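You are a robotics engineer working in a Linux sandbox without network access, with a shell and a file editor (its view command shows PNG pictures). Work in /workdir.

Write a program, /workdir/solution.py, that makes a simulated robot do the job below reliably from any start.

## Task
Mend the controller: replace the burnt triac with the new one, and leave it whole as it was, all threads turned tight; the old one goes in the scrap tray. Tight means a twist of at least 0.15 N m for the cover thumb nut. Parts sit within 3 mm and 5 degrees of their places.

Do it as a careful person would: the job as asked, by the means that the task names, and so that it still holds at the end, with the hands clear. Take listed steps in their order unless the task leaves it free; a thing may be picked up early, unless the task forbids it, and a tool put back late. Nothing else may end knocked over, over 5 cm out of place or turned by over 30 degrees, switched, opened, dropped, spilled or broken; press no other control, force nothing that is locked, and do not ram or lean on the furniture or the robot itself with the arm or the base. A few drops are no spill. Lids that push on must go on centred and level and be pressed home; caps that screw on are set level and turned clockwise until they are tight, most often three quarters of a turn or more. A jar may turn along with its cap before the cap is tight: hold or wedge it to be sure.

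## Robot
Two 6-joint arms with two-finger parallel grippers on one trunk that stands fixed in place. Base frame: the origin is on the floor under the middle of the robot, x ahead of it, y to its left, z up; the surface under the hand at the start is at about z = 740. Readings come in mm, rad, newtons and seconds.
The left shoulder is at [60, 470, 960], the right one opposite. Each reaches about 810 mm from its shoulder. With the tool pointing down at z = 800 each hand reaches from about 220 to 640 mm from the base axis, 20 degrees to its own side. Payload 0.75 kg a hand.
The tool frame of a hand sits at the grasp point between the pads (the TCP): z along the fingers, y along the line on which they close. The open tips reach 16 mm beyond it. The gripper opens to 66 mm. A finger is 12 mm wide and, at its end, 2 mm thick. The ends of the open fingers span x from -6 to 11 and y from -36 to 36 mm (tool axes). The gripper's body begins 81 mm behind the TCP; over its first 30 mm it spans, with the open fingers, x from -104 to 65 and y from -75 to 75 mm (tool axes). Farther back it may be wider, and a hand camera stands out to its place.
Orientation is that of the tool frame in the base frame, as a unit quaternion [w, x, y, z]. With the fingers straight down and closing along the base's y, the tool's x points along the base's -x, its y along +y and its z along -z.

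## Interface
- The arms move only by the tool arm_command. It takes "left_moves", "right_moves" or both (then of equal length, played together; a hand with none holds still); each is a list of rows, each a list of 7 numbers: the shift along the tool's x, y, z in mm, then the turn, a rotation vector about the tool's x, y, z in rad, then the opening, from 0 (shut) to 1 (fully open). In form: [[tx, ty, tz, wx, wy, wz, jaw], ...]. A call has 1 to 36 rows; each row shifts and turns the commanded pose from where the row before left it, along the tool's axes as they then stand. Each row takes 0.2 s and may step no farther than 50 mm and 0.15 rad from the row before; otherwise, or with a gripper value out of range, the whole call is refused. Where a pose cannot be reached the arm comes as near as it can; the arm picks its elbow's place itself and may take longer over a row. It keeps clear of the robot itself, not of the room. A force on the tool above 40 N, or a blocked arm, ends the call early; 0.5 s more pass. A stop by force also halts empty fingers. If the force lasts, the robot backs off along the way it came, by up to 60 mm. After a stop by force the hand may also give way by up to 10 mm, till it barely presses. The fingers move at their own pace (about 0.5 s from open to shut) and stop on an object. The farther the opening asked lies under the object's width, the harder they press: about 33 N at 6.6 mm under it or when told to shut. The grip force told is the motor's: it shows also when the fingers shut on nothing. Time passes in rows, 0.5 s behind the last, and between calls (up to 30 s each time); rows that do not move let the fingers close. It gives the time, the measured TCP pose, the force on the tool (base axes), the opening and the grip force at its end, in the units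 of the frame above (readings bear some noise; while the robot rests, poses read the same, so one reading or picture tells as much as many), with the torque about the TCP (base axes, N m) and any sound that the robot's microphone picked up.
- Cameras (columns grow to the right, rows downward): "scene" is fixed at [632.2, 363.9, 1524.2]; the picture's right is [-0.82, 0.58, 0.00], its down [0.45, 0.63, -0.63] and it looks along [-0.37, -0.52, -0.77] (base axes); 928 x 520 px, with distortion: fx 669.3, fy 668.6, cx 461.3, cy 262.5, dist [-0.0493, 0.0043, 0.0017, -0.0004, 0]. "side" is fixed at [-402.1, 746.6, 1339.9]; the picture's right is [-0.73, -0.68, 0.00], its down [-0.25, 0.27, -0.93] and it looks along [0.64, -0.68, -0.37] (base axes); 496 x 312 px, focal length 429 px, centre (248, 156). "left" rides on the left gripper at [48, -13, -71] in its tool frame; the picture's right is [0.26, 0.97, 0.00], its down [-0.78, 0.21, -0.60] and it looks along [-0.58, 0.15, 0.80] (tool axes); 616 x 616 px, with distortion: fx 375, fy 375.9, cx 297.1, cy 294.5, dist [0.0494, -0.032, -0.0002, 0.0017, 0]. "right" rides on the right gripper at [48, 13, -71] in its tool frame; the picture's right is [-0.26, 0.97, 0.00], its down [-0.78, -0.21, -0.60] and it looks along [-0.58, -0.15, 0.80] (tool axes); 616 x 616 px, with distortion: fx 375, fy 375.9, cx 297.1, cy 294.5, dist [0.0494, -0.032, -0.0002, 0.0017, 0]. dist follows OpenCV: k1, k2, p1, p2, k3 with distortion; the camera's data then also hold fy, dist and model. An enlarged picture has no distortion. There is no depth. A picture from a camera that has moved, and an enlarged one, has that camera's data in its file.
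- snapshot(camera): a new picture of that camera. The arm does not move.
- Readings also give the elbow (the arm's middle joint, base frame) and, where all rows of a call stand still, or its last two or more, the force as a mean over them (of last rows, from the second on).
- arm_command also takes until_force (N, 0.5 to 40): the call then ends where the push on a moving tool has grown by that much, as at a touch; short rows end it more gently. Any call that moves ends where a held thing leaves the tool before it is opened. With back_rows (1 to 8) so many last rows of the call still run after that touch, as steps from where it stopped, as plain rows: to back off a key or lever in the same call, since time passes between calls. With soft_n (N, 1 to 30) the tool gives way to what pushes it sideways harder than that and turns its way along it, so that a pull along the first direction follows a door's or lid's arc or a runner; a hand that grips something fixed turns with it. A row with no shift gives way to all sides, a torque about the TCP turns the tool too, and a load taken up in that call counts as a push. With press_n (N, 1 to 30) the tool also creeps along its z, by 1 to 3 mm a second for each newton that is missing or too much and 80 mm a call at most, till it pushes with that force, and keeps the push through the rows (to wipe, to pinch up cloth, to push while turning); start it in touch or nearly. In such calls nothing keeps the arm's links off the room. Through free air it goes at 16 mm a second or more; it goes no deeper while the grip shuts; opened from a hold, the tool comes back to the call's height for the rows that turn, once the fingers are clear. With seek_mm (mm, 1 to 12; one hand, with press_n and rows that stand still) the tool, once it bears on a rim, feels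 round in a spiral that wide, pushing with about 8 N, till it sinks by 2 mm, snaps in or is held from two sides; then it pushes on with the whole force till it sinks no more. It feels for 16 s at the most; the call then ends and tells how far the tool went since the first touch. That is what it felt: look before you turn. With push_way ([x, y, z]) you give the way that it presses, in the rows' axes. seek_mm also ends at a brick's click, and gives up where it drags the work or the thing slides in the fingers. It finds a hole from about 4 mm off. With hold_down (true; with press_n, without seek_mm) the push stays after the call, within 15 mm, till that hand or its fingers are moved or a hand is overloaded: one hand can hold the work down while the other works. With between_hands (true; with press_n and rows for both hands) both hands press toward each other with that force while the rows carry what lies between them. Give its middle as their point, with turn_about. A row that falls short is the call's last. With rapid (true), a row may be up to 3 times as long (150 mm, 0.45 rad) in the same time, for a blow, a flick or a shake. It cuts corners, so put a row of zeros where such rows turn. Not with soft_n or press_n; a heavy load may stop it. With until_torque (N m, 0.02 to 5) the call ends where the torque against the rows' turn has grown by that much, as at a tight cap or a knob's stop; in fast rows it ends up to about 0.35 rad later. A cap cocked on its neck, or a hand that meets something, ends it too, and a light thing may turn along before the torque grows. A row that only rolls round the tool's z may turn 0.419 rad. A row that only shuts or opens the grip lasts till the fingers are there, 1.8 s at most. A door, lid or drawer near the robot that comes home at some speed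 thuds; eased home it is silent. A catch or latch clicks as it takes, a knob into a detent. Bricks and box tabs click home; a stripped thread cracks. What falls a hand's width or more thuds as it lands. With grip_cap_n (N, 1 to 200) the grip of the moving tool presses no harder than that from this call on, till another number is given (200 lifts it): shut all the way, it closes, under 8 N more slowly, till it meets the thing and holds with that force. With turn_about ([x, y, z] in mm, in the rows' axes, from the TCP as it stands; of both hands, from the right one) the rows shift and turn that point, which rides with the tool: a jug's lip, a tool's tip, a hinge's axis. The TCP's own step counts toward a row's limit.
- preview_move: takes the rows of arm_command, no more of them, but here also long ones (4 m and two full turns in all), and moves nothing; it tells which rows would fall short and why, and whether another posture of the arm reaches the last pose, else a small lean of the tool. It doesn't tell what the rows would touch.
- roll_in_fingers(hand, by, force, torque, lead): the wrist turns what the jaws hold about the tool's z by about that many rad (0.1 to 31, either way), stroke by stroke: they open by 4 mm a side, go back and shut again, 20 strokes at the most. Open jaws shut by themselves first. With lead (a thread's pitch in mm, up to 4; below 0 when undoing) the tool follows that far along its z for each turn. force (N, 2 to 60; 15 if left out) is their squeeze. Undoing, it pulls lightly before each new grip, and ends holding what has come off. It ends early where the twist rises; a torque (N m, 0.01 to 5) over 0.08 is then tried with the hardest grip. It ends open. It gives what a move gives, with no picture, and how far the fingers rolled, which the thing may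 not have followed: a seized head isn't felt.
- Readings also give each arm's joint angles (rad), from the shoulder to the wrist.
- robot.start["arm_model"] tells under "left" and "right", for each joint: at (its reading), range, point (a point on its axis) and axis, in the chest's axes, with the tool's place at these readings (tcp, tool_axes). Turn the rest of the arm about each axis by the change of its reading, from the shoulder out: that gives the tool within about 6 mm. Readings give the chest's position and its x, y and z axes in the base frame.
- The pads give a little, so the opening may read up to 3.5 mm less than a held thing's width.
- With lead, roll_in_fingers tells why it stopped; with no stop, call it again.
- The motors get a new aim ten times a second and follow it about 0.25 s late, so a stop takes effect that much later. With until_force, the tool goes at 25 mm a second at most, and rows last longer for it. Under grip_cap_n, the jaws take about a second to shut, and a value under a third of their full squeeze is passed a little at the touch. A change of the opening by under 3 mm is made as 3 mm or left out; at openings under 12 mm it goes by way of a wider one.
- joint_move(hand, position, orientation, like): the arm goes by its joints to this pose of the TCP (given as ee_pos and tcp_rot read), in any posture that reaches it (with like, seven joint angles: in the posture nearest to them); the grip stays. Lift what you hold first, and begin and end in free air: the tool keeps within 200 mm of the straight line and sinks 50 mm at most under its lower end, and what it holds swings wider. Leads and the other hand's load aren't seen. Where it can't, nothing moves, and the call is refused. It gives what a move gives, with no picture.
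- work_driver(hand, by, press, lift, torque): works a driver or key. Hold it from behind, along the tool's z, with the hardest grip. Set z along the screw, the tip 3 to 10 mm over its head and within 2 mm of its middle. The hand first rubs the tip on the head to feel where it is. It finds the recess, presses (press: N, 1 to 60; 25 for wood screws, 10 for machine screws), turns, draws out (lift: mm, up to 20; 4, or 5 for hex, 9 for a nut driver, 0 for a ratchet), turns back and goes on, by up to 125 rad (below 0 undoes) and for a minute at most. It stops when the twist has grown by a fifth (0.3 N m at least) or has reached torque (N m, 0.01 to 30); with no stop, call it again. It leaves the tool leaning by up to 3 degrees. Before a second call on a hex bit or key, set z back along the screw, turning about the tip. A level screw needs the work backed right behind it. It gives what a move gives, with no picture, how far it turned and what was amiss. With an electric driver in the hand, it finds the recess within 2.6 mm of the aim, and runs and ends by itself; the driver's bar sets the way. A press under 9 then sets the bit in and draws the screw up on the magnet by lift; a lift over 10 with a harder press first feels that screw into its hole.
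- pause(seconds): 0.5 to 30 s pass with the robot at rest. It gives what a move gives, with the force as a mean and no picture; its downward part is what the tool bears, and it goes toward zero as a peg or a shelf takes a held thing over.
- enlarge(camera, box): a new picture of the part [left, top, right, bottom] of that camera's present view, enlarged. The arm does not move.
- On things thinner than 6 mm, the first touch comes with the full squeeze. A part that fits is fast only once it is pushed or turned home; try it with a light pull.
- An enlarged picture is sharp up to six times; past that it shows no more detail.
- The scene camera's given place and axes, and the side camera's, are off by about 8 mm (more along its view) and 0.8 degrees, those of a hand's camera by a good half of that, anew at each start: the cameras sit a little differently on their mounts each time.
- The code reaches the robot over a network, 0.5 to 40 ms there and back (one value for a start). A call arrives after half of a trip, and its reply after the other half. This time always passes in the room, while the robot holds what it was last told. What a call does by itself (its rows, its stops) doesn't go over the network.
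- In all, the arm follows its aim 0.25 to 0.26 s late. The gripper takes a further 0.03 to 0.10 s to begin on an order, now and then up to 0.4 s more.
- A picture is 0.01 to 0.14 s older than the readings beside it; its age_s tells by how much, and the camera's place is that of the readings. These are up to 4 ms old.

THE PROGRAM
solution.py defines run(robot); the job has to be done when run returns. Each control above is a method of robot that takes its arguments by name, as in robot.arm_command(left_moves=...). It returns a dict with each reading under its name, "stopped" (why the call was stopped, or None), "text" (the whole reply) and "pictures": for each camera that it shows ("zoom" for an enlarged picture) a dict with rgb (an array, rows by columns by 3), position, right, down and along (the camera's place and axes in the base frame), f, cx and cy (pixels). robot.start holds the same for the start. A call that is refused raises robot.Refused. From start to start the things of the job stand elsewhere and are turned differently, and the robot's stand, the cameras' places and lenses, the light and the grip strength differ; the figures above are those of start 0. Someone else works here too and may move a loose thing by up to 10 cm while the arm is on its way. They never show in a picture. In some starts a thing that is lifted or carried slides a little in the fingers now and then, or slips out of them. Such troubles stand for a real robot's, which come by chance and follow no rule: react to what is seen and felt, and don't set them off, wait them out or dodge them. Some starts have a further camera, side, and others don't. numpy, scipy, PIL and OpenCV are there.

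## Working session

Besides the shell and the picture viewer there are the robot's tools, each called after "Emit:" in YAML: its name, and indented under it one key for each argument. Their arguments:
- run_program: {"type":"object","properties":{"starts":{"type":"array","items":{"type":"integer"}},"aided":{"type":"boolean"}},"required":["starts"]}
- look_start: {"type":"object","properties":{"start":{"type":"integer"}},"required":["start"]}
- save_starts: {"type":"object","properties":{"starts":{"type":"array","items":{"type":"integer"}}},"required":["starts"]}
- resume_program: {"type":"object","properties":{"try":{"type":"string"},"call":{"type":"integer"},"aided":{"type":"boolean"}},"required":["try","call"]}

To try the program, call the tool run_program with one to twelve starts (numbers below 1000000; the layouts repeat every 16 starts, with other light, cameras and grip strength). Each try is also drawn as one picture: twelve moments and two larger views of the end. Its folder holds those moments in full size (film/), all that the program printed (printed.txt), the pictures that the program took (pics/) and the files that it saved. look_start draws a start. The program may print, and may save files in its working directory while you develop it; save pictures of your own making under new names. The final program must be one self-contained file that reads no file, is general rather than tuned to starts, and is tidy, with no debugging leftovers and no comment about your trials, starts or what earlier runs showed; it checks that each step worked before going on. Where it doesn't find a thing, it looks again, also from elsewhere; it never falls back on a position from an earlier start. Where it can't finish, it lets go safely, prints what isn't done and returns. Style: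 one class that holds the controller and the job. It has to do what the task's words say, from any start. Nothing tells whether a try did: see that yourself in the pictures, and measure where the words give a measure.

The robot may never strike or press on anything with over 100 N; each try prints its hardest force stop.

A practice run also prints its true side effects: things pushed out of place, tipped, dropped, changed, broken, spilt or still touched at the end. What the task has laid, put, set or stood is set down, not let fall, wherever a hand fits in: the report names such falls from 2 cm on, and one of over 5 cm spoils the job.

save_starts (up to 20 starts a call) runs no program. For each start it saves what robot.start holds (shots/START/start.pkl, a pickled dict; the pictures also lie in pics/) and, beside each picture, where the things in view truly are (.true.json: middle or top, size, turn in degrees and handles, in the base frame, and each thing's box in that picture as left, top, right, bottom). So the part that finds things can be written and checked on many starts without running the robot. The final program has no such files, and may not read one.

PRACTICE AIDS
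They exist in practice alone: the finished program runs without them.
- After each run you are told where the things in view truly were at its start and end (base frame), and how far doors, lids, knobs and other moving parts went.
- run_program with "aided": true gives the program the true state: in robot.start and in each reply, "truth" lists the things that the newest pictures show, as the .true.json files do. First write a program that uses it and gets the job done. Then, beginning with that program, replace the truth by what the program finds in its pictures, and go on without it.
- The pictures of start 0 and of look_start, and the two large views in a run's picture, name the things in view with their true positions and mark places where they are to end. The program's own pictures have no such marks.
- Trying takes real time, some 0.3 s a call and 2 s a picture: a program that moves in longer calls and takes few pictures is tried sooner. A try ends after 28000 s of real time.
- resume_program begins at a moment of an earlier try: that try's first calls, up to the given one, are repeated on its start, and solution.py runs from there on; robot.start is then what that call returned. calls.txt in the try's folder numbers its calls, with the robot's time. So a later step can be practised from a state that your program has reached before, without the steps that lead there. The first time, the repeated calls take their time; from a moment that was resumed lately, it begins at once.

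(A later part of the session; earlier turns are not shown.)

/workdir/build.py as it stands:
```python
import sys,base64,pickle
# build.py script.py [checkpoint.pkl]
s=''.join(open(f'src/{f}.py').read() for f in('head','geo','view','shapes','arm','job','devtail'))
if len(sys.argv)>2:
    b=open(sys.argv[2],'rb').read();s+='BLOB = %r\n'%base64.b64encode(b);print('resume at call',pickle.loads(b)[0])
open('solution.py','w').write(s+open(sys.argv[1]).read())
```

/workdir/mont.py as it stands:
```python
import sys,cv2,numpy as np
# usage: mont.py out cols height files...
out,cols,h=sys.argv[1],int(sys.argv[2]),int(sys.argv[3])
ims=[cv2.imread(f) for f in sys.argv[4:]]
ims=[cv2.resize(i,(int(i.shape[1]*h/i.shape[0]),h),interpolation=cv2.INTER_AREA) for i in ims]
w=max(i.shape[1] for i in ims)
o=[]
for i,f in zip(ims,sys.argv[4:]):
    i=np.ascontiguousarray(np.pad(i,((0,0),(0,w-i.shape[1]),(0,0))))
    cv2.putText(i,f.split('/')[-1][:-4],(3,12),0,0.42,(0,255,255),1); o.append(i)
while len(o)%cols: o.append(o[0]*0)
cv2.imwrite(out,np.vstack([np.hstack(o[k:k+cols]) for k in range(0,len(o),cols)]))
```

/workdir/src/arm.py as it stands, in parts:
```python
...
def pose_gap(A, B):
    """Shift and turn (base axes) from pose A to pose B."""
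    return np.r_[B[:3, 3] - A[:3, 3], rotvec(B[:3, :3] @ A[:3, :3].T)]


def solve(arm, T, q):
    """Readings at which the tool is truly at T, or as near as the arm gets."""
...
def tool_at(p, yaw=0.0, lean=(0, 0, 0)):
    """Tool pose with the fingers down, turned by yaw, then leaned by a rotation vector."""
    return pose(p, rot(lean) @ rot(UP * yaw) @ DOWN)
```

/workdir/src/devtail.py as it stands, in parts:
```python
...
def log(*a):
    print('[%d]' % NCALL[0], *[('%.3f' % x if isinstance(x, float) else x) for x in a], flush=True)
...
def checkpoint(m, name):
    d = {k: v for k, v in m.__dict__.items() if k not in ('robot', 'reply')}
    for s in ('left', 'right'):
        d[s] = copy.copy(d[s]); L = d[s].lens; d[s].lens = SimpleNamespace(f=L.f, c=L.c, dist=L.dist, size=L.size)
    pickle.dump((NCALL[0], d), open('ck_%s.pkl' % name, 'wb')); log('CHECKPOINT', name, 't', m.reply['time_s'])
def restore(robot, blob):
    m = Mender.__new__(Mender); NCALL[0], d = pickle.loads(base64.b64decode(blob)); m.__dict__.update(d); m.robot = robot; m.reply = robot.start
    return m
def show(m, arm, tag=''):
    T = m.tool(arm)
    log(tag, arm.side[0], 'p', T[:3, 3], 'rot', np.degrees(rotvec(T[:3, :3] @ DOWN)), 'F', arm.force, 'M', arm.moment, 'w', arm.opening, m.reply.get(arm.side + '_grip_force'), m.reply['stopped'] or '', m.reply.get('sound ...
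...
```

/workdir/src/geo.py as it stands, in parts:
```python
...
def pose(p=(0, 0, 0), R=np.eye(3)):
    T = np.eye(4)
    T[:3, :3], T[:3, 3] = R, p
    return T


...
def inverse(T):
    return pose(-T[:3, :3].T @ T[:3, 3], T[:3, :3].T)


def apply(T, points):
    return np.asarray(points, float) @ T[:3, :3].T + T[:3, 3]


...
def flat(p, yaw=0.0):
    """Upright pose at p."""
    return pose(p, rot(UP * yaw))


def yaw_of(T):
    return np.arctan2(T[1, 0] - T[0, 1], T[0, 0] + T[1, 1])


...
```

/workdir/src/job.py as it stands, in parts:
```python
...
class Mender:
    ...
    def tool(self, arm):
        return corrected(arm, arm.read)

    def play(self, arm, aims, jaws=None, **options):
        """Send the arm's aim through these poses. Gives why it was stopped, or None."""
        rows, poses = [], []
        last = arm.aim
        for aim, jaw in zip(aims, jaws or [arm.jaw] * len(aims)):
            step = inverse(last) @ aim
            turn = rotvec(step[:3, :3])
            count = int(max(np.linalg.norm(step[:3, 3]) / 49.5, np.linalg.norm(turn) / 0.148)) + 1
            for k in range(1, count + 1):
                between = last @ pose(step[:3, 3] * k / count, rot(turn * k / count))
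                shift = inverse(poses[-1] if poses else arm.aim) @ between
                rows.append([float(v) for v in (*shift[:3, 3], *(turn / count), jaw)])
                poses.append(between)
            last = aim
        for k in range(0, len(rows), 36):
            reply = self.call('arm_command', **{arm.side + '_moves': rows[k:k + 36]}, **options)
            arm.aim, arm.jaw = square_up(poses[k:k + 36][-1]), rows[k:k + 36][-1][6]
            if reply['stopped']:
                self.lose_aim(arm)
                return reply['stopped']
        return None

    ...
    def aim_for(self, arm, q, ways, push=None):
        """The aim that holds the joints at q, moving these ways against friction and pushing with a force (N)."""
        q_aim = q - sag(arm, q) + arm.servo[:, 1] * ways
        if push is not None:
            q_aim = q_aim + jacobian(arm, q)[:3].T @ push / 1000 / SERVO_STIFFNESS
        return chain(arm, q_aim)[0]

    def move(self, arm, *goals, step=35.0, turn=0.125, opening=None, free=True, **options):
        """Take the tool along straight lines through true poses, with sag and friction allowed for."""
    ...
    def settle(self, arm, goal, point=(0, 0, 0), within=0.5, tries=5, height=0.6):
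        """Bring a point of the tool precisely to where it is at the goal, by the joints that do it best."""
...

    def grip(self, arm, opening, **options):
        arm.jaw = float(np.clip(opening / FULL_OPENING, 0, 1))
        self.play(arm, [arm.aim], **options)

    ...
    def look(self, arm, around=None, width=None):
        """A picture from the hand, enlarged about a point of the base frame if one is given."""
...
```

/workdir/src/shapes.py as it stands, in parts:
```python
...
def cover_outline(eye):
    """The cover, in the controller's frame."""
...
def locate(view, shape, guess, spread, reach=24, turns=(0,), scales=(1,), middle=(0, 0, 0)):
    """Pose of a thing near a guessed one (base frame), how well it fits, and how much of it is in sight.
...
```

Emit:
resume_program:
  try: "011_start0"
  call: 66

```text
start 0: the program ran to its end; ended at 216 s after 31 calls; force stops 0; side effects: none; picture: runs/012_start0/film.png
truly, at the start (base frame, mm): cream cover middle [444.0, -97.0, 790.0], turned -90.0 degrees; triac middle [312.0, 59.0, 759.0], turned 140.0 degrees; cover thumb nut middle [444.0, -31.0, 801.0], turned -90.0 degrees; cover thumb nut middle [444.0, -163.0, 801.0], turned -90.0 degrees; black controller knob middle [444.0, -123.0, 807.0], turned -90.0 degrees; scrap tray top [412.0, 108.0, 755.0], turned -8.0 degrees; scrap tray middle [412.0, 108.0, 760.0], turned -8.0 degrees; controller housing middle [444.0, -97.0, 781.0], turned -90.0 degrees; green project board middle [399.0, -97.0, 751.0], turned -90.0 degrees; controller leaflet middle [648.0, -118.0, 873.0], turned -90.0 degrees
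truly, at the end (base frame, mm): cream cover middle [443.0, -97.0, 790.0], turned -91.0 degrees; triac middle [312.0, 59.0, 759.0], turned 140.0 degrees; cover thumb nut middle [444.0, -31.0, 801.0], turned -91.0 degrees; cover thumb nut middle [442.0, -163.0, 803.0], turned -127.0 degrees; black controller knob middle [351.0, -237.0, 760.0], turned -90.0 degrees; scrap tray top [412.0, 108.0, 755.0], turned -8.0 degrees; controller housing middle [443.0, -97.0, 781.0], turned -91.0 degrees; green project board middle [399.0, -97.0, 751.0], turned -90.0 degrees; controller leaflet middle [648.0, -118.0, 873.0], turned -90.0 degrees; scrap tray middle [412.0, 108.0, 760.0], turned -8.0 degrees; blue t-shirt middle [603.0, 434.0, 786.0], its own corners (two of the hem, then the upper outer ends) [[561.0, 336.0, 742.0], [579.0, 368.0, 741.0], [642.0, 337.0, 770.0], [629.0, 338.0, 744.0]], the middle of its top edge [624.0, 493.0, 819.0], 12% lying open
[67] pull 0 r p [ 450.88 -134.87  815.23] rot [ 18.1   17.84 -89.05] F [ 2.4  1.8 -6.4] M [ 0.1   0.11 -0.02] w 32.400 33.200  
[68] pull 3 r p [ 450.78 -134.75  815.35] rot [ 18.    17.84 -88.89] F [  3.3   1.8 -11.8] M [-0.07 -0.04 -0.05] w 32.400 33.200  
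[69] pull 6 r p [ 450.68 -134.75  815.35] rot [ 18.    17.84 -88.89] F [  2.    1.9 -12.2] M [-0.08  0.01 -0.06] w 32.400 33.600  
[70] pull 9 r p [ 451.18 -134.56  821.92] rot [ 18.3   18.15 -88.9 ] F [-3.4 -4.4 -3.2] M [-0.08  0.02 -0.02] w 32.400 32.700  
[71]  r p [ 451.88 -134.52  855.33] rot [ 18.15  17.95 -88.81] F [-0.1  0.7 -3.1] M [ 0.01 -0.03  0.01] w 32.400 32.900  
[74] settled 1 [-0.15  0.07  0.49 -1.72  0.5  -3.53]
[76] set 0 r p [ 358.44 -248.02  769.12] rot [ 18.48  17.8  -88.83] F [-2.1 -2.2  3.7] M [ 0.01  0.09 -0.01] w 32.400 32.900  
[76] [ -92.58 -138.89   -0.19]
[77] set 3 r p [ 358.86 -247.53  769.04] rot [ 18.63  17.61 -88.36] F [-2.8 -1.4  5.1] M [0.01 0.02 0.05] w 32.400 33.300  
[77] [ -92.12 -138.4    -0.28]
[82] box 0.841 0.442 [-1.07 -0.26  0.84 -0.    0.   -0.  ]
[88] settled 5 [ 0.9  -0.26 -0.15 -9.04  2.29  2.33]
[89] CHECKPOINT nut t 94.000
[90] roll r p [ 450.16 -165.79  815.72] rot [ 0.54 -0.53 80.47] F [ 1.3  1.3 -0.4] M [-0.01  0.03  0.01] w 65.900 0.100  
[90] {'stopped': None, 'time_s': 127.4, 'fingers rolled': -3.002, 'strokes': 3, 'pictures': {}}
[92] roll r p [ 448.69 -166.95  814.44] rot [ -0.1   -0.   130.48] F [ 1.4  2.1 -0.4] M [0.03 0.05 0.06] w 65.900 0.000  
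[92] {'stopped': None, 'time_s': 158.7, 'fingers rolled': -3.002, 'strokes': 3, 'pictures': {}}
[94] roll r p [ 448.24 -169.18  816.36] rot [  -0.1    -1.33 -178.33] F [-0.6 -2.4  4. ] M [0.14 0.06 0.09] w 65.200 0.100  
[94] {'stopped': None, 'time_s': 188.5, 'fingers rolled': -3.002, 'strokes': 2, 'pictures': {}}
[96] roll r p [ 448.14 -166.96  816.89] rot [ -0.51   0.42 172.9 ] F [-0.7  0.3 -0.6] M [ 0.    0.01 -0.03] w 35.600 0.100  
[96] {'stopped': None, 'time_s': 215.8, 'fingers rolled': -3.002, 'strokes': 3, 'pictures': {}}
```

```bash
cd /workdir && ls runs/012_start0/pics/*.png && python3 mont.py view/a.png 4 400 runs/012_start0/pics/*_right.png
```

```text
runs/012_start0/pics/091_right.png
runs/012_start0/pics/099_right.png
runs/012_start0/pics/107_right.png
runs/012_start0/pics/110_right.png
runs/012_start0/pics/113_right.png
runs/012_start0/pics/116_right.png
runs/012_start0/pics/119_right.png
```

View /workdir/view/a.png

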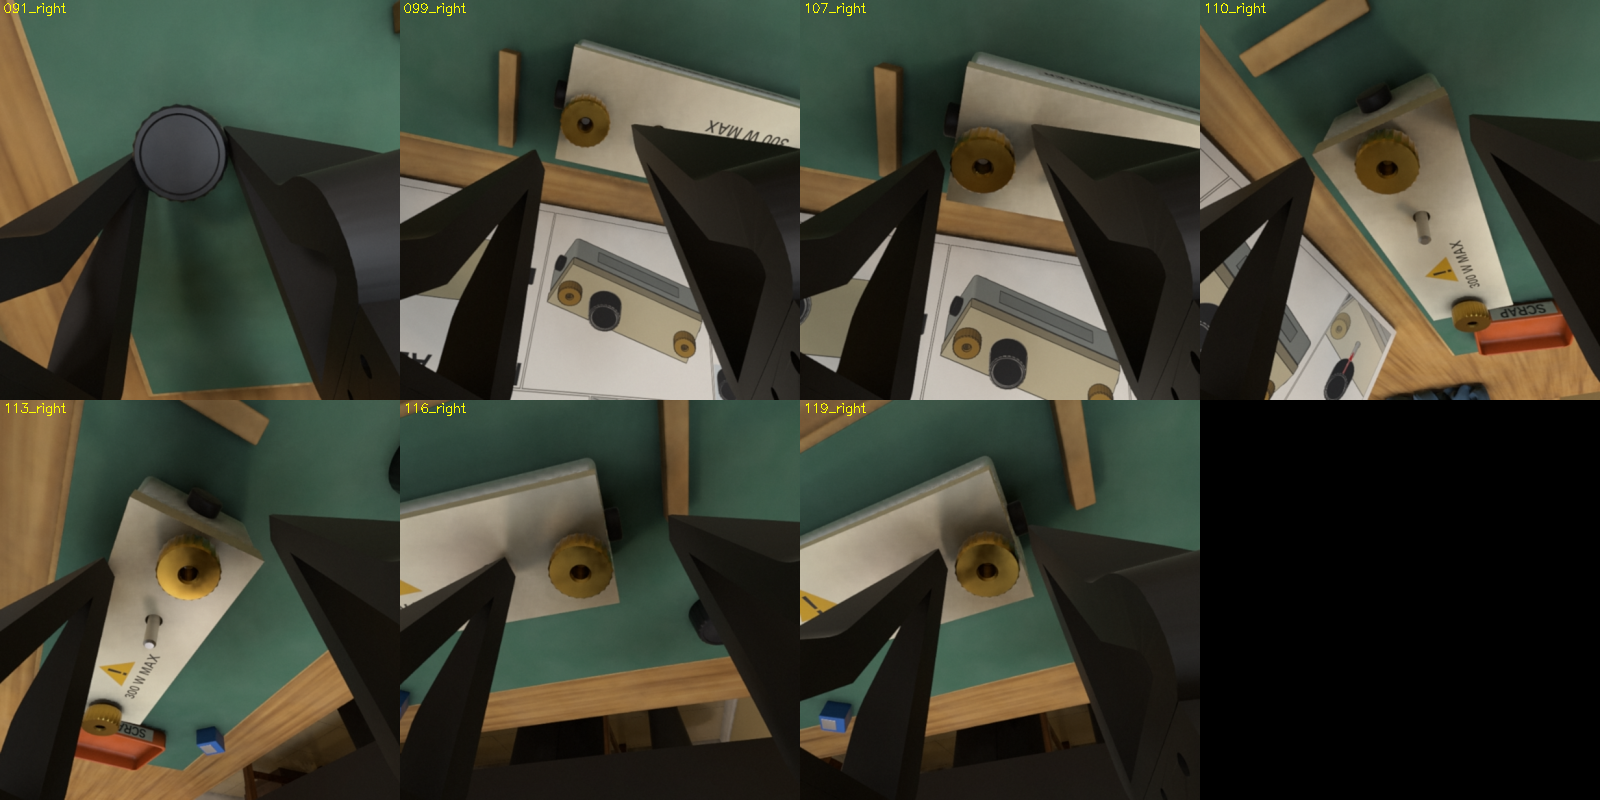

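```bash
cd /workdir && python3 - <<'E'
s=open('src/job.py').read()
s=s.replace("""            count = int(max(np.linalg.norm(step[:3, 3]) / 49.5, np.linalg.norm(turn) / 0.148)) + 1
""","""            rolling = np.abs(np.r_[step[:3, 3], turn[:2]]).max() < 1e-7
            count = int(max(np.linalg.norm(step[:3, 3]) / 49.5, np.linalg.norm(turn) / (0.41 if rolling else 0.148))) + 1
""")
s=s.replace("""                rows.append([float(v) for v in (*shift[:3, 3], *(turn / count), jaw)])""","""                rows.append([round(float(v), 6) for v in (*shift[:3, 3], *(turn / count), jaw)])""")
s=s.replace('''    def grip(self''','''    def roll(self, arm, by, step=0.4, **options):
        """Turn the wrist alone, about the tool's z."""
        count = int(abs(by) / step) + 1
        return self.play(arm, [arm.aim @ flat(0 * UP, by * k / count) for k in range(1, count + 1)], **options)

    def grip(self''')
open('src/job.py','w').write(s)
E
cat >> src/devtail.py <<'E'
def truth(m, *names):
    for t in m.reply.get('truth') or []:
        if any(n in t['name'] for n in names): log('   T', t['name'], t.get('centre'), t.get('yaw'), t.get('tilt'))
E
cat > e10.py <<'E'
def run(robot):
    m = restore(robot, BLOB)
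    a, b = m.right, m.left
    def at(p, yaw, lean=(0,0,0)): return m.box @ tool_at(p, yaw, lean)
    def shape(eye): return cover_outline(eye)
    y = -66
    for k in range(6):
        m.roll(a, 2.75 - a.q[5])
        v = m.look(a)
        f = locate(v, cover_outline, m.box, [3,3,1,.005,.005,.02]); log('box', f.fit, f.seen, pose_gap(m.box, f.pose))
        n = locate(v, nut_outline, m.box @ pose([0,y,COVER_TOP+0.9*k]), [3,3,3,.005,.005,.001]); log('nut', n.fit, n.seen, apply(inverse(f.pose), n.pose[:3,3]))
        T = m.tool(a); yaw = yaw_of(T @ DOWN)
        m.settle(a, tool_at(n.pose[:3,3] + [0,0,3.5+TIP], yaw))
        m.play(a, [m.aim_for(a, a.q, np.zeros(6))]*2)
        m.grip(a, 0); show(m, a, 'gripped')
        m.roll(a, -0.6, 0.1); show(m, a, 'rolled')
        m.roll(a, -4.9); show(m, a, 'rolled')
        T = m.tool(a)
        m.move(a, pose([0,0,5]) @ T, free=False); show(m, a, 'up')
        m.look(a); truth(m, 'nut', 'housing')
        m.move(a, T, free=False); show(m, a, 'down')
        m.grip(a, 38)
E
python3 build.py e10.py runs/012_start0/ck_nut.pkl
```

```text
resume at call 89
```

Emit:
resume_program:
  try: "012_start0"
  call: 89
  aided: true

```text
start 0: the program crashed; ended at 96 s after 2 calls; force stops 0; side effects: none; picture: runs/013_start0/film.png
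truly, at the start (base frame, mm): cream cover middle [444.0, -97.0, 790.0], turned -90.0 degrees; triac middle [312.0, 59.0, 759.0], turned 140.0 degrees; cover thumb nut middle [444.0, -31.0, 801.0], turned -90.0 degrees; cover thumb nut middle [444.0, -163.0, 801.0], turned -90.0 degrees; black controller knob middle [444.0, -123.0, 807.0], turned -90.0 degrees; scrap tray top [412.0, 108.0, 755.0], turned -8.0 degrees; scrap tray middle [412.0, 108.0, 760.0], turned -8.0 degrees; controller housing middle [444.0, -97.0, 781.0], turned -90.0 degrees; green project board middle [399.0, -97.0, 751.0], turned -90.0 degrees; controller leaflet middle [648.0, -118.0, 873.0], turned -90.0 degrees
truly, at the end (base frame, mm): cream cover middle [444.0, -97.0, 790.0], turned -90.0 degrees; triac middle [312.0, 59.0, 759.0], turned 140.0 degrees; cover thumb nut middle [444.0, -31.0, 801.0], turned -90.0 degrees; cover thumb nut middle [444.0, -163.0, 801.0], turned -90.0 degrees; black controller knob middle [351.0, -237.0, 760.0], turned -90.0 degrees; scrap tray top [412.0, 108.0, 755.0], turned -8.0 degrees; controller housing middle [444.0, -97.0, 781.0], turned -90.0 degrees; green project board middle [399.0, -97.0, 751.0], turned -90.0 degrees; controller leaflet middle [648.0, -118.0, 873.0], turned -90.0 degrees; scrap tray middle [412.0, 108.0, 760.0], turned -8.0 degrees; blue t-shirt middle [603.0, 434.0, 786.0], its own corners (two of the hem, then the upper outer ends) [[561.0, 336.0, 742.0], [579.0, 368.0, 741.0], [642.0, 337.0, 770.0], [629.0, 338.0, 744.0]], the middle of its top edge [624.0, 493.0, 819.0], 12% lying open
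[91] box 0.778 0.264 [ 0.32 -0.92  1.78 -0.    0.   -0.01]
[91] nut 0.568 1.000 [ -1.81 -68.02  40.85]
Traceback (most recent call last):
  File "solution.py", line 892, in run
    T = m.tool(a); yaw = yaw_of(T @ DOWN)
                                ~~^~~~~~
ValueError: matmul: Input operand 1 has a mismatch in its core dimension 0, with gufunc signature (n?,k),(k,m?)->(n?,m?) (size 3 is different from 4)
```

```bash
cd /workdir && sed -i 's/yaw_of(T @ DOWN)/yaw_of(T[:3,:3] @ DOWN)/; s/        T = m.tool(a); yaw =/        m.look(a, n.pose[:3,3]+[0,0,6], 50)\n        T = m.tool(a); yaw =/; s/tool_at(n.pose\[:3,3\] + \[0,0,3.5+TIP\], yaw)/tool_at(apply(flat([*f.pose[:2,3], m.box[2,3]], yaw_of(f.pose)), [0,y,COVER_TOP+3.5+TIP+0.9*k]), yaw)/' e10.py && python3 build.py e10.py runs/012_start0/ck_nut.pkl
```

```text
resume at call 89
```

Emit:
resume_program:
  try: "012_start0"
  call: 89
  aided: true

```text
start 0: the program ran to its end; ended at 191 s after 88 calls; force stops 0; side effects: none; picture: runs/014_start0/film.png
truly, at the start (base frame, mm): cream cover middle [444.0, -97.0, 790.0], turned -90.0 degrees; triac middle [312.0, 59.0, 759.0], turned 140.0 degrees; cover thumb nut middle [444.0, -31.0, 801.0], turned -90.0 degrees; cover thumb nut middle [444.0, -163.0, 801.0], turned -90.0 degrees; black controller knob middle [444.0, -123.0, 807.0], turned -90.0 degrees; scrap tray top [412.0, 108.0, 755.0], turned -8.0 degrees; scrap tray middle [412.0, 108.0, 760.0], turned -8.0 degrees; controller housing middle [444.0, -97.0, 781.0], turned -90.0 degrees; green project board middle [399.0, -97.0, 751.0], turned -90.0 degrees; controller leaflet middle [648.0, -118.0, 873.0], turned -90.0 degrees
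truly, at the end (base frame, mm): cream cover middle [441.0, -96.0, 790.0], turned -92.0 degrees; triac middle [312.0, 59.0, 759.0], turned 140.0 degrees; cover thumb nut middle [443.0, -30.0, 801.0], turned -92.0 degrees; cover thumb nut middle [438.0, -162.0, 807.0], turned 0.0 degrees; black controller knob middle [351.0, -237.0, 760.0], turned -90.0 degrees; scrap tray top [412.0, 108.0, 755.0], turned -8.0 degrees; controller housing middle [441.0, -96.0, 781.0], turned -92.0 degrees; green project board middle [399.0, -97.0, 751.0], turned -90.0 degrees; controller leaflet middle [648.0, -118.0, 873.0], turned -90.0 degrees; scrap tray middle [412.0, 108.0, 760.0], turned -8.0 degrees; blue t-shirt middle [603.0, 434.0, 786.0], its own corners (two of the hem, then the upper outer ends) [[561.0, 336.0, 742.0], [579.0, 368.0, 741.0], [642.0, 337.0, 770.0], [629.0, 338.0, 744.0]], the middle of its top edge [624.0, 493.0, 819.0], 12% lying open
  -2.53   -0.65 -165.14] F [-3.   0.4  2.5] M [-0.15 -0.04 -0.08] w 22.300 33.300  
[146] up r p [ 438.76 -164.65  820.38] rot [  -2.91   -1.14 -164.76] F [ 0.   1.1 -6.8] M [-0.07 -0.04 -0.02] w 22.300 33.300  
[147]    T cover thumb nut [443.0, -30.0, 802.0] -94.000 1
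[147]    T cover thumb nut [433.0, -161.0, 806.0] 90.000 1
[147]    T controller housing [438.0, -96.0, 782.0] -94.000 1
[148] down r p [ 439.65 -165.62  818.99] rot [  -2.52   -0.82 -164.97] F [-0.2 -0.6  6.5] M [0.   0.08 0.1 ] w 22.300 32.500  
[151] box 0.205 0.270 [-6.69  0.54  0.2  -0.   -0.   -0.01]
[151] nut 0.580 1.000 [ -1.81 -66.87  50.  ]
[157] settled 5 [  0.09  -0.61  -0.75   6.76 -17.7   -3.38]
[159] gripped r p [ 440.83 -164.98  819.31] rot [  -1.5     0.18 -119.11] F [-0.8 -0.3  0.1] M [ 0.06 -0.09  0.  ] w 22.700 33.000  
[160] rolled r p [ 441.12 -164.98  819.52] rot [ -1.24   0.53 -85.14] F [-1.5 -1.1  1.2] M [-0.04 -0.17 -0.08] w 22.700 32.600  
[161] rolled r p [ 441.24 -165.18  819.93] rot [  -1.47   -0.79 -164.68] F [-1.6 -0.1 -1.3] M [ 0.01 -0.1  -0.09] w 22.700 32.800  
[162] up r p [ 439.36 -164.77  820.25] rot [  -1.92   -1.14 -164.13] F [ 0.   0.6 -6. ] M [ 0.05 -0.12  0.01] w 22.700 32.800  
[163]    T cover thumb nut [443.0, -30.0, 802.0] -94.000 0
[163]    T cover thumb nut [433.0, -161.0, 807.0] 45.000 0
[163]    T controller housing [438.0, -96.0, 781.0] -94.000 0
[164] down r p [ 440.96 -164.87  820.36] rot [  -1.42   -1.18 -164.37] F [-0.8 -1.   0.2] M [-0.13  0.    0.09] w 22.700 33.300  
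[167] box 0.188 0.277 [-5.23  1.19  0.1  -0.   -0.   -0.02]
[167] nut 0.483 1.000 [ -1.23 -66.33  51.12]
[169] settled 1 [-0.33  0.19 -1.12 13.32 -6.02 -2.38]
[171] gripped r p [ 442.64 -164.43  820.19] rot [  -0.96   -0.6  -118.68] F [-0.4  0.2 -0.1] M [ 0.01 -0.1  -0.01] w 22.300 33.000  
[172] rolled r p [ 442.55 -164.35  820.39] rot [ -0.98  -0.29 -84.88] F [-1.2  0.2 -0.8] M [ 0.16 -0.2  -0.08] w 22.300 32.700  
[173] rolled r p [ 444.24 -165.14  820.8 ] rot [  -0.3    -1.27 -164.13] F [0.3 1.7 1.8] M [ 0.03 -0.08 -0.04] w 22.300 33.200  
[174] up r p [ 442.28 -164.85  821.51] rot [  -0.75   -1.64 -163.88] F [-0.5  0.3 -5.8] M [ 0.09 -0.13  0.  ] w 22.300 33.400  
[175]    T cover thumb nut [443.0, -30.0, 801.0] -93.000 0
[175]    T cover thumb nut [436.0, -162.0, 807.0] 0.000 0
[175]    T controller housing [439.0, -96.0, 781.0] -93.000 0
[176] down r p [ 444.45 -164.86  820.8 ] rot [  -0.23   -1.23 -164.25] F [-1.9 -1.8 -0.1] M [0.19 0.14 0.06] w 22.300 32.600
```

```bash
cd /workdir && head -42 runs/014_start0/printed.txt | cut -c1-130; python3 mont.py view/a.png 3 500 runs/014_start0/pics/*_zoom.png
```

```text
[91] box 0.775 0.261 [ 1.69 -0.77  1.79 -0.    0.   -0.03]
[91] nut 0.511 1.000 [ -0.42 -66.44  43.46]
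[94] settled 2 [-0.08 -0.47 -0.24 -1.12 -4.83 -2.45]
[96] gripped r p [ 449.69 -166.94  815.41] rot [  -0.46    0.21 -119.58] F [-0.4 -1.1 -0.4] M [-0.09 -0.09  0.04] w 22.700 33.100 
[97] rolled r p [ 450.19 -167.23  815.43] rot [ -0.28   0.16 -85.72] F [ 0.2 -0.7 -0.2] M [-0.11 -0.1  -0.05] w 22.700 32.300  
[98] rolled r p [ 448.4  -166.53  815.82] rot [  -0.91   -0.27 -164.85] F [-0.9 -0.7  1.7] M [-0.28  0.06 -0.06] w 22.700 33.100  
[99] up r p [ 446.11 -166.46  816.9 ] rot [  -1.77   -0.44 -164.55] F [ 0.   2.2 -7.4] M [-0.14 -0.04 -0.02] w 22.700 33.000  
[100]    T cover thumb nut [444.0, -31.0, 802.0] -92.000 0
[100]    T cover thumb nut [440.0, -163.0, 803.0] -135.000 0
[100]    T controller housing [442.0, -97.0, 781.0] -92.000 0
[101] down r p [ 447.62 -167.04  816.11] rot [  -0.98   -0.48 -164.51] F [0.1 0.9 5.9] M [0.01 0.17 0.05] w 22.700 33.500  
[104] box 0.775 0.261 [-1.02 -1.11  1.61 -0.    0.   -0.02]
[104] nut 0.489 1.000 [ -0.18 -66.09  44.79]
[110] settled 5 [  0.14   0.19  -0.14  10.24 -13.72  -5.  ]
[112] gripped r p [ 447.42 -167.83  815.82] rot [  -1.03   -0.18 -119.56] F [1.4 1.5 0.1] M [-0.01  0.05 -0.02] w 22.300 32.900  
[113] rolled r p [ 447.22 -167.83  816.01] rot [ -0.92   0.15 -85.21] F [-1.7  0.2  0.7] M [-0.02 -0.25 -0.09] w 22.300 32.600  
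[114] rolled r p [ 444.92 -166.61  817.02] rot [  -1.51   -0.89 -164.88] F [-2.1  0.1  1.4] M [ 0.13 -0.13 -0.08] w 22.300 33.600 
[115] up r p [ 443.04 -166.35  818.3 ] rot [  -2.4    -1.16 -164.32] F [-0.3  1.3 -7.2] M [-0.09 -0.11  0.02] w 22.300 33.100  
[116]    T cover thumb nut [445.0, -31.0, 802.0] -93.000 1
[116]    T cover thumb nut [438.0, -163.0, 805.0] -180.000 1
[116]    T controller housing [441.0, -97.0, 782.0] -93.000 1
[117] down r p [ 444.45 -167.32  816.52] rot [  -1.58   -1.09 -164.42] F [1.8 2.4 2.8] M [0.02 0.16 0.06] w 22.300 33.000  
[120] box 0.410 0.254 [-1.88  3.94  0.98 -0.    0.   -0.04]
[120] nut 0.506 1.000 [  0.04 -71.26  47.37]
[125] settled 4 [  0.11  -0.16  -0.21 -10.22 -13.21  -1.94]
[127] gripped r p [ 446.26 -163.71  816.79] rot [  -0.41    0.95 -119.22] F [-0.1 -1.2  0.1] M [ 0.04 -0.06  0.01] w 21.600 32.700
[128] rolled r p [ 443.87 -163.01  816.77] rot [ -0.62   1.22 -85.06] F [-3.1 -1.4  2.5] M [ 0.01 -0.08 -0.09] w 21.600 32.400  
[129] rolled r p [ 446.38 -163.2   817.72] rot [  -0.35    1.07 -164.44] F [-0.4  0.5 -0.2] M [-0.21 -0.03 -0.02] w 21.200 33.000 
[130] up r p [ 444.98 -163.51  817.89] rot [  -0.85    0.95 -164.21] F [ 2.4  0.6 -5.6] M [-0.05 -0.05  0.01] w 21.200 33.400  
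[131]    T cover thumb nut [443.0, -29.0, 801.0] -94.000 0
[131]    T cover thumb nut [433.0, -161.0, 804.0] 136.000 0
[131]    T controller housing [438.0, -95.0, 781.0] -94.000 0
[132] down r p [ 445.67 -163.57  817.82] rot [  -0.45    0.76 -164.3 ] F [-1.3  0.8  1.5] M [ 0.04  0.   -0.01] w 21.200 32.400  
[135] box 0.239 0.287 [-6.08 -0.72  0.4  -0.   -0.   -0.02]
[135] nut 0.556 1.000 [ -1.68 -63.8   49.04]
[141] settled 5 [  0.35  -0.32  -1.     8.17 -26.77  -3.14]
[143] gripped r p [ 441.41 -165.84  818.45] rot [  -1.82    0.45 -119.7 ] F [ 0.3 -0.5  0.3] M [-0.1  -0.08 -0.02] w 22.300 33.200
[144] rolled r p [ 442.32 -166.23  818.27] rot [ -1.36   0.61 -85.79] F [0.6 0.6 0.2] M [-0.1  -0.09 -0.08] w 22.300 32.600  
[145] rolled r p [ 440.24 -165.54  818.98] rot [  -2.53   -0.65 -165.14] F [-3.   0.4  2.5] M [-0.15 -0.04 -0.08] w 22.300 33.300 
[146] up r p [ 438.76 -164.65  820.38] rot [  -2.91   -1.14 -164.76] F [ 0.   1.1 -6.8] M [-0.07 -0.04 -0.02] w 22.300 33.300  
[147]    T cover thumb nut [443.0, -30.0, 802.0] -94.000 1
[147]    T cover thumb nut [433.0, -161.0, 806.0] 90.000 1
```

View /workdir/view/a.png

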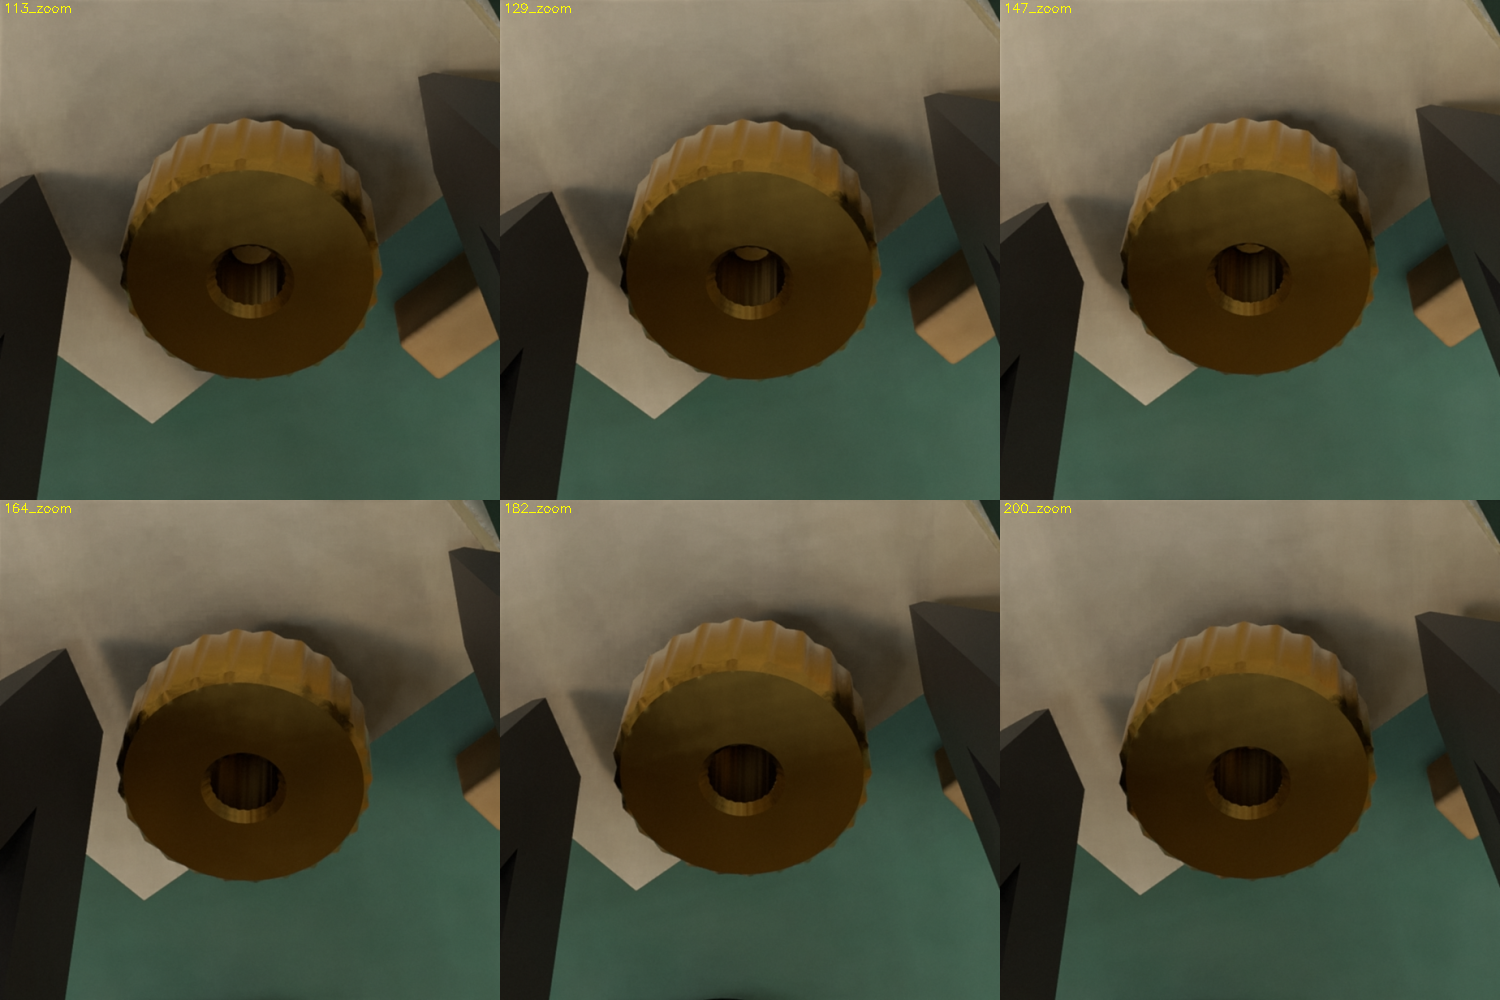

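```bash
cd /workdir && python3 - <<'E'
s=open('src/job.py').read()
s=s.replace('''    def roll(self''','''    def bear(self, arm, goal, push=(0, 0, 0), rows=3, **options):
        """Aim at a true pose close by, with a force (N, base axes) on top of what it takes to get there."""
        q = solve(arm, goal, arm.q)
        ways = np.clip((q - arm.q) / 0.001, -1, 1)
        return self.play(arm, [self.aim_for(arm, arm.q + (q - arm.q) * min(1, k / max(rows - 1, 1)), ways,
                                            np.array(push) * min(1, k / max(rows - 1, 1)))
                               for k in range(1, rows + 1)], **options)

    def relax(self, arm):
        """Aim at where the arm is, so that it presses on nothing."""
        self.play(arm, [self.aim_for(arm, arm.q, np.zeros(6))] * 2)

    def roll(self''')
open('src/job.py','w').write(s)
E
cat > e10.py <<'E'
def run(robot):
    m = restore(robot, BLOB)
    a, b = m.right, m.left
    y = -66
    p = apply(m.box, [0, y, COVER_TOP + 3.5 + TIP])
    for k in range(13):
        m.roll(a, 2.75 - a.q[5])
        T = m.tool(a); yaw = yaw_of(T[:3,:3] @ DOWN)
        m.settle(a, tool_at(p + [0,0,0.875*k], yaw), within=0.8, tries=2)
        m.relax(a)
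        m.grip(a, 0)
        m.roll(a, -5.5); show(m, a, 'rolled')
        T = m.tool(a)
        if k >= 6:
            m.bear(a, pose([0,0,4]) @ T); show(m, a, 'up')
            m.look(a); truth(m, 'nut', 'housing')
            t = [t for t in m.reply.get('truth') or []]
            m.bear(a, T); show(m, a, 'down')
        checkpoint(m, 'n%d' % k)
        m.grip(a, 38)
E
python3 build.py e10.py runs/012_start0/ck_nut.pkl
```

```text
resume at call 89
```

Emit:
resume_program:
  try: "012_start0"
  call: 89
  aided: true

```text
start 0: the program ran to its end; ended at 247 s after 102 calls; force stops 0; side effects: mend box was pushed out of place; picture: runs/015_start0/film.png
truly, at the start (base frame, mm): cream cover middle [444.0, -97.0, 790.0], turned -90.0 degrees; triac middle [312.0, 59.0, 759.0], turned 140.0 degrees; cover thumb nut middle [444.0, -31.0, 801.0], turned -90.0 degrees; cover thumb nut middle [444.0, -163.0, 801.0], turned -90.0 degrees; black controller knob middle [444.0, -123.0, 807.0], turned -90.0 degrees; scrap tray top [412.0, 108.0, 755.0], turned -8.0 degrees; scrap tray middle [412.0, 108.0, 760.0], turned -8.0 degrees; controller housing middle [444.0, -97.0, 781.0], turned -90.0 degrees; green project board middle [399.0, -97.0, 751.0], turned -90.0 degrees; controller leaflet middle [648.0, -118.0, 873.0], turned -90.0 degrees
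truly, at the end (base frame, mm): cream cover middle [488.0, -155.0, 788.0], turned 166.0 degrees; triac middle [312.0, 59.0, 759.0], turned 140.0 degrees; cover thumb nut middle [553.0, -172.0, 797.0], turned 166.0 degrees; cover thumb nut middle [398.0, -88.0, 757.0], turned 46.0 degrees; black controller knob middle [351.0, -237.0, 760.0], turned -90.0 degrees; scrap tray top [412.0, 108.0, 755.0], turned -8.0 degrees; controller housing middle [488.0, -155.0, 779.0], turned 166.0 degrees; green project board middle [399.0, -97.0, 751.0], turned -90.0 degrees; controller leaflet middle [664.0, -119.0, 873.0], turned -90.0 degrees; scrap tray middle [412.0, 108.0, 760.0], turned -8.0 degrees; blue t-shirt middle [603.0, 434.0, 786.0], its own corners (two of the hem, then the upper outer ends) [[561.0, 336.0, 742.0], [579.0, 368.0, 741.0], [642.0, 337.0, 770.0], [629.0, 338.0, 744.0]], the middle of its top edge [624.0, 493.0, 819.0], 12% lying open
5.96  826.08] rot [   0.1     0.31 -163.66] F [ 1.8  0.2 -1.7] M [0.02 0.08 0.04] w 0.000 26.100  
[159]    T cover thumb nut [449.0, -50.0, 801.0] -95.000 0
[159]    T cover thumb nut [438.0, -181.0, 807.0] -162.000 0
[159]    T controller housing [443.0, -115.0, 781.0] -95.000 0
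[160] down r p [ 450.39 -166.58  821.15] rot [   0.17    0.35 -163.71] F [-0.1  0.6  2.8] M [-0.02  0.02  0.03] w 0.000 25.700  
[160] CHECKPOINT n9 t 203.600
[164] settled 2 [-7.25 11.37  1.27  6.38  5.86 22.66]
[167] rolled r p [ 457.01 -178.14  822.65] rot [ -0.4   -0.35 -22.83] F [ 0.3 -0.5 -0.2] M [ 0.    0.05 -0.05] w 0.000 26.000 stopped in row 5 (right hand): the held thing left the tool; the commanded pose is now the measured one 
[168] up r p [ 457.31 -178.07  826.38] rot [ -0.34  -0.54 -22.5 ] F [ 1.8  1.7 -2.7] M [ 0.05 -0.03  0.05] w 0.000 25.500  
[169]    T cover thumb nut [541.0, -177.0, 797.0] 172.000 2
[169]    T cover thumb nut [411.0, -160.0, 808.0] 79.000 2
[169]    T controller housing [475.0, -168.0, 779.0] 172.000 2
[170] down r p [ 457.79 -177.63  822.03] rot [ -0.2   -0.39 -23.  ] F [-0.6 -0.4  0. ] M [-0.01  0.02  0.09] w 0.000 25.600  
[170] CHECKPOINT n10 t 220.100
[174] settled 2 [-5.45  5.87  0.48  1.65 17.52  7.82]
[177] rolled r p [ 454.21 -171.61  824.02] rot [   1.32   -0.41 -167.09] F [-0.9 -1.3 -0.1] M [-0.02 -0.02 -0.01] w 0.000 26.000  
[178] up r p [ 451.82 -168.31  827.04] rot [   0.82   -0.71 -166.64] F [ 0.9 -0.7 -1.8] M [ 0.03 -0.01  0.03] w 0.000 25.700  
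[179]    T cover thumb nut [553.0, -171.0, 797.0] 166.000 2
[179]    T cover thumb nut [425.0, -139.0, 808.0] 109.000 2
[179]    T controller housing [488.0, -155.0, 779.0] 166.000 2
[180] down r p [ 453.41 -173.6   822.29] rot [   0.96   -0.63 -167.2 ] F [-0.6 -0.9  0.8] M [-0.01 -0.05 -0.01] w 0.000 25.900  
[180] CHECKPOINT n11 t 232.100
[184] settled 2 [  4.36  -5.29  -0.16  -8.34  11.19 -10.31]
[187] rolled r p [ 444.51 -160.24  825.05] rot [   0.95    0.68 -164.4 ] F [0.3 1.  0.7] M [-0.02  0.05  0.01] w 0.000 25.700  
[188] up r p [ 444.41 -160.29  827.66] rot [   0.73    0.71 -164.17] F [ 0.9  0.2 -1.7] M [-0.01 -0.05  0.01] w 0.000 26.200  
[189]    T cover thumb nut [553.0, -172.0, 797.0] 166.000 2
[189]    T cover thumb nut [398.0, -88.0, 757.0] 46.000 0
[189]    T controller housing [488.0, -155.0, 779.0] 166.000 2
[190] down r p [ 443.81 -161.88  821.74] rot [   0.7     0.28 -164.2 ] F [ 0.3  0.6 -0.1] M [-0.01 -0.06  0.04] w 0.000 26.000  
[190] CHECKPOINT n12 t 245.800
```

```bash
cd /workdir && head -62 runs/015_start0/printed.txt | cut -c1-170 | grep -v CHECK; python3 mont.py view/a.png 4 400 runs/015_start0/pics/*_right.png
```

```text
[91] settled 1 [ 0.37 -0.12 -0.43 -2.5  -5.91  0.51]
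[94] rolled r p [ 450.68 -166.53  815.83] rot [  -0.2     0.32 -165.6 ] F [ 0.9  0.4 -0.8] M [-0.16 -0.07 -0.07] w 22.700 33.700  
[97] settled 1 [ 0.07 -0.1  -0.87 -3.19 -6.46  4.98]
[100] rolled r p [ 450.27 -166.64  817.13] rot [  -0.49    0.31 -165.14] F [2.1 0.1 0. ] M [-0.19  0.08 -0.08] w 22.300 32.300  
[102] settled 0 [-0.42 -0.41 -0.5  -5.04 -4.08 -0.  ]
[105] rolled r p [ 450.18 -166.65  817.63] rot [  -0.34    0.23 -165.2 ] F [-0.6 -0.5  0.2] M [-0.26  0.06 -0.04] w 22.700 32.600  
[108] settled 1 [ 0.18 -0.29 -0.82 -3.98 -8.32  1.97]
[111] rolled r p [ 450.28 -166.48  818.93] rot [  -0.56    0.27 -164.97] F [-1.3 -0.6 -0.1] M [-0.18 -0.05 -0.07] w 22.300 33.000  
[115] settled 2 [-0.12 -0.66 -1.05 -5.23 -6.73 -4.95]
[118] rolled r p [ 450.49 -166.2   820.04] rot [  -0.48    0.32 -164.56] F [-1.2 -0.5  0. ] M [-0.24 -0.02 -0.04] w 22.700 33.000  
[122] settled 2 [  0.37  -0.12  -1.87  -2.15 -10.71   2.01]
[125] rolled r p [ 449.88 -166.34  821.6 ] rot [  -1.03    0.25 -165.33] F [-0.1 -0.3 -0.3] M [-0.21 -0.06 -0.1 ] w 22.300 33.400  
[127] settled 0 [-0.24 -0.51 -1.81 -3.39 -9.13 -0.  ]
[130] rolled r p [ 450.78 -166.35  822.53] rot [  -0.52    0.38 -165.16] F [-0.6 -0.2 -0.5] M [ 0.01 -0.03 -0.03] w 22.700 33.100  
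[131] up r p [ 451.89 -165.61  827.57] rot [   0.05    0.71 -164.88] F [ 0.3 -0.3 -2.2] M [ 0.04 -0.02  0.05] w 22.700 33.100  
[132]    T cover thumb nut [444.0, -31.0, 801.0] -90.000 0
[132]    T cover thumb nut [444.0, -162.0, 813.0] -47.000 1
[132]    T controller housing [444.0, -97.0, 781.0] -90.000 0
[133] down r p [ 450.78 -166.34  822.23] rot [  -0.3     0.5  -164.88] F [0.8 0.2 4.4] M [-0.15  0.02  0.  ] w 22.700 33.100  
[135] settled 0 [ 0.47  0.24  1.07 -3.39 -9.13  0.  ]
[138] rolled r p [ 449.97 -166.09  819.8 ] rot [  -0.67    0.46 -165.56] F [ 0.2 -0.3 -0.3] M [ 0.    0.01 -0.06] w 22.300 33.300  
[139] up r p [ 450.17 -164.47  824.83] rot [  -0.68    0.8  -165.61] F [ 0.6  0.6 -2.3] M [-0.02  0.01  0.  ] w 22.300 33.000  
[140]    T cover thumb nut [444.0, -31.0, 801.0] -91.000 0
[140]    T cover thumb nut [443.0, -161.0, 813.0] -91.000 1
[140]    T controller housing [443.0, -97.0, 781.0] -91.000 0
[141] down r p [ 451.27 -165.9   819.52] rot [  -0.45    0.42 -165.57] F [0.8 0.5 5.1] M [-0.08  0.07  0.02] w 22.300 32.500  
[144] settled 1 [-0.32 -0.34 -1.38 -8.28 -2.79 -1.04]
[147] rolled r p [ 445.18 -159.64  824.77] rot [ 0.93  0.09 11.59] F [-2.2  0.   1.6] M [-0.02 -0.02 -0.04] w 0.000 24.500 stopped in row 6 (right hand): the held thing l
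[148] up r p [ 444.88 -160.11  826.65] rot [ 0.98  0.39 11.89] F [-0.4  0.2 -2. ] M [-0.02 -0.01  0.  ] w 0.000 24.900  
[149]    T cover thumb nut [442.0, -34.0, 801.0] -85.000 0
[149]    T cover thumb nut [452.0, -166.0, 807.0] -120.000 0
[149]    T controller housing [447.0, -100.0, 781.0] -86.000 0
[150] down r p [ 445.07 -159.63  824.87] rot [ 0.89  0.14 11.7 ] F [ 0.1 -0.1  4.4] M [0.   0.01 0.03] w 0.000 24.200  
[154] settled 2 [-0.83  0.13  0.98 -6.62  2.31 -5.14]
[157] rolled r p [ 451.19 -166.09  822.57] rot [   0.38    0.47 -163.83] F [0.5 1.2 0.2] M [-0.03 -0.01  0.01] w 0.000 25.800  
[158] up r p [ 451.39 -165.96  826.08] rot [   0.1     0.31 -163.66] F [ 1.8  0.2 -1.7] M [0.02 0.08 0.04] w 0.000 26.100  
[159]    T cover thumb nut [449.0, -50.0, 801.0] -95.000 0
[159]    T cover thumb nut [438.0, -181.0, 807.0] -162.000 0
[159]    T controller housing [443.0, -115.0, 781.0] -95.000 0
[160] down r p [ 450.39 -166.58  821.15] rot [   0.17    0.35 -163.71] F [-0.1  0.6  2.8] M [-0.02  0.02  0.03] w 0.000 25.700  
[164] settled 2 [-7.25 11.37  1.27  6.38  5.86 22.66]
[167] rolled r p [ 457.01 -178.14  822.65] rot [ -0.4   -0.35 -22.83] F [ 0.3 -0.5 -0.2] M [ 0.    0.05 -0.05] w 0.000 26.000 stopped in row 5 (right hand): the held thin
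[168] up r p [ 457.31 -178.07  826.38] rot [ -0.34  -0.54 -22.5 ] F [ 1.8  1.7 -2.7] M [ 0.05 -0.03  0.05] w 0.000 25.500  
[169]    T cover thumb nut [541.0, -177.0, 797.0] 172.000 2
[169]    T cover thumb nut [411.0, -160.0, 808.0] 79.000 2
[169]    T controller housing [475.0, -168.0, 779.0] 172.000 2
[170] down r p [ 457.79 -177.63  822.03] rot [ -0.2   -0.39 -23.  ] F [-0.6 -0.4  0. ] M [-0.01  0.02  0.09] w 0.000 25.600  
[174] settled 2 [-5.45  5.87  0.48  1.65 17.52  7.82]
[177] rolled r p [ 454.21 -171.61  824.02] rot [   1.32   -0.41 -167.09] F [-0.9 -1.3 -0.1] M [-0.02 -0.02 -0.01] w 0.000 26.000  
[178] up r p [ 451.82 -168.31  827.04] rot [   0.82   -0.71 -166.64] F [ 0.9 -0.7 -1.8] M [ 0.03 -0.01  0.03] w 0.000 25.700  
[179]    T cover thumb nut [553.0, -171.0, 797.0] 166.000 2
```

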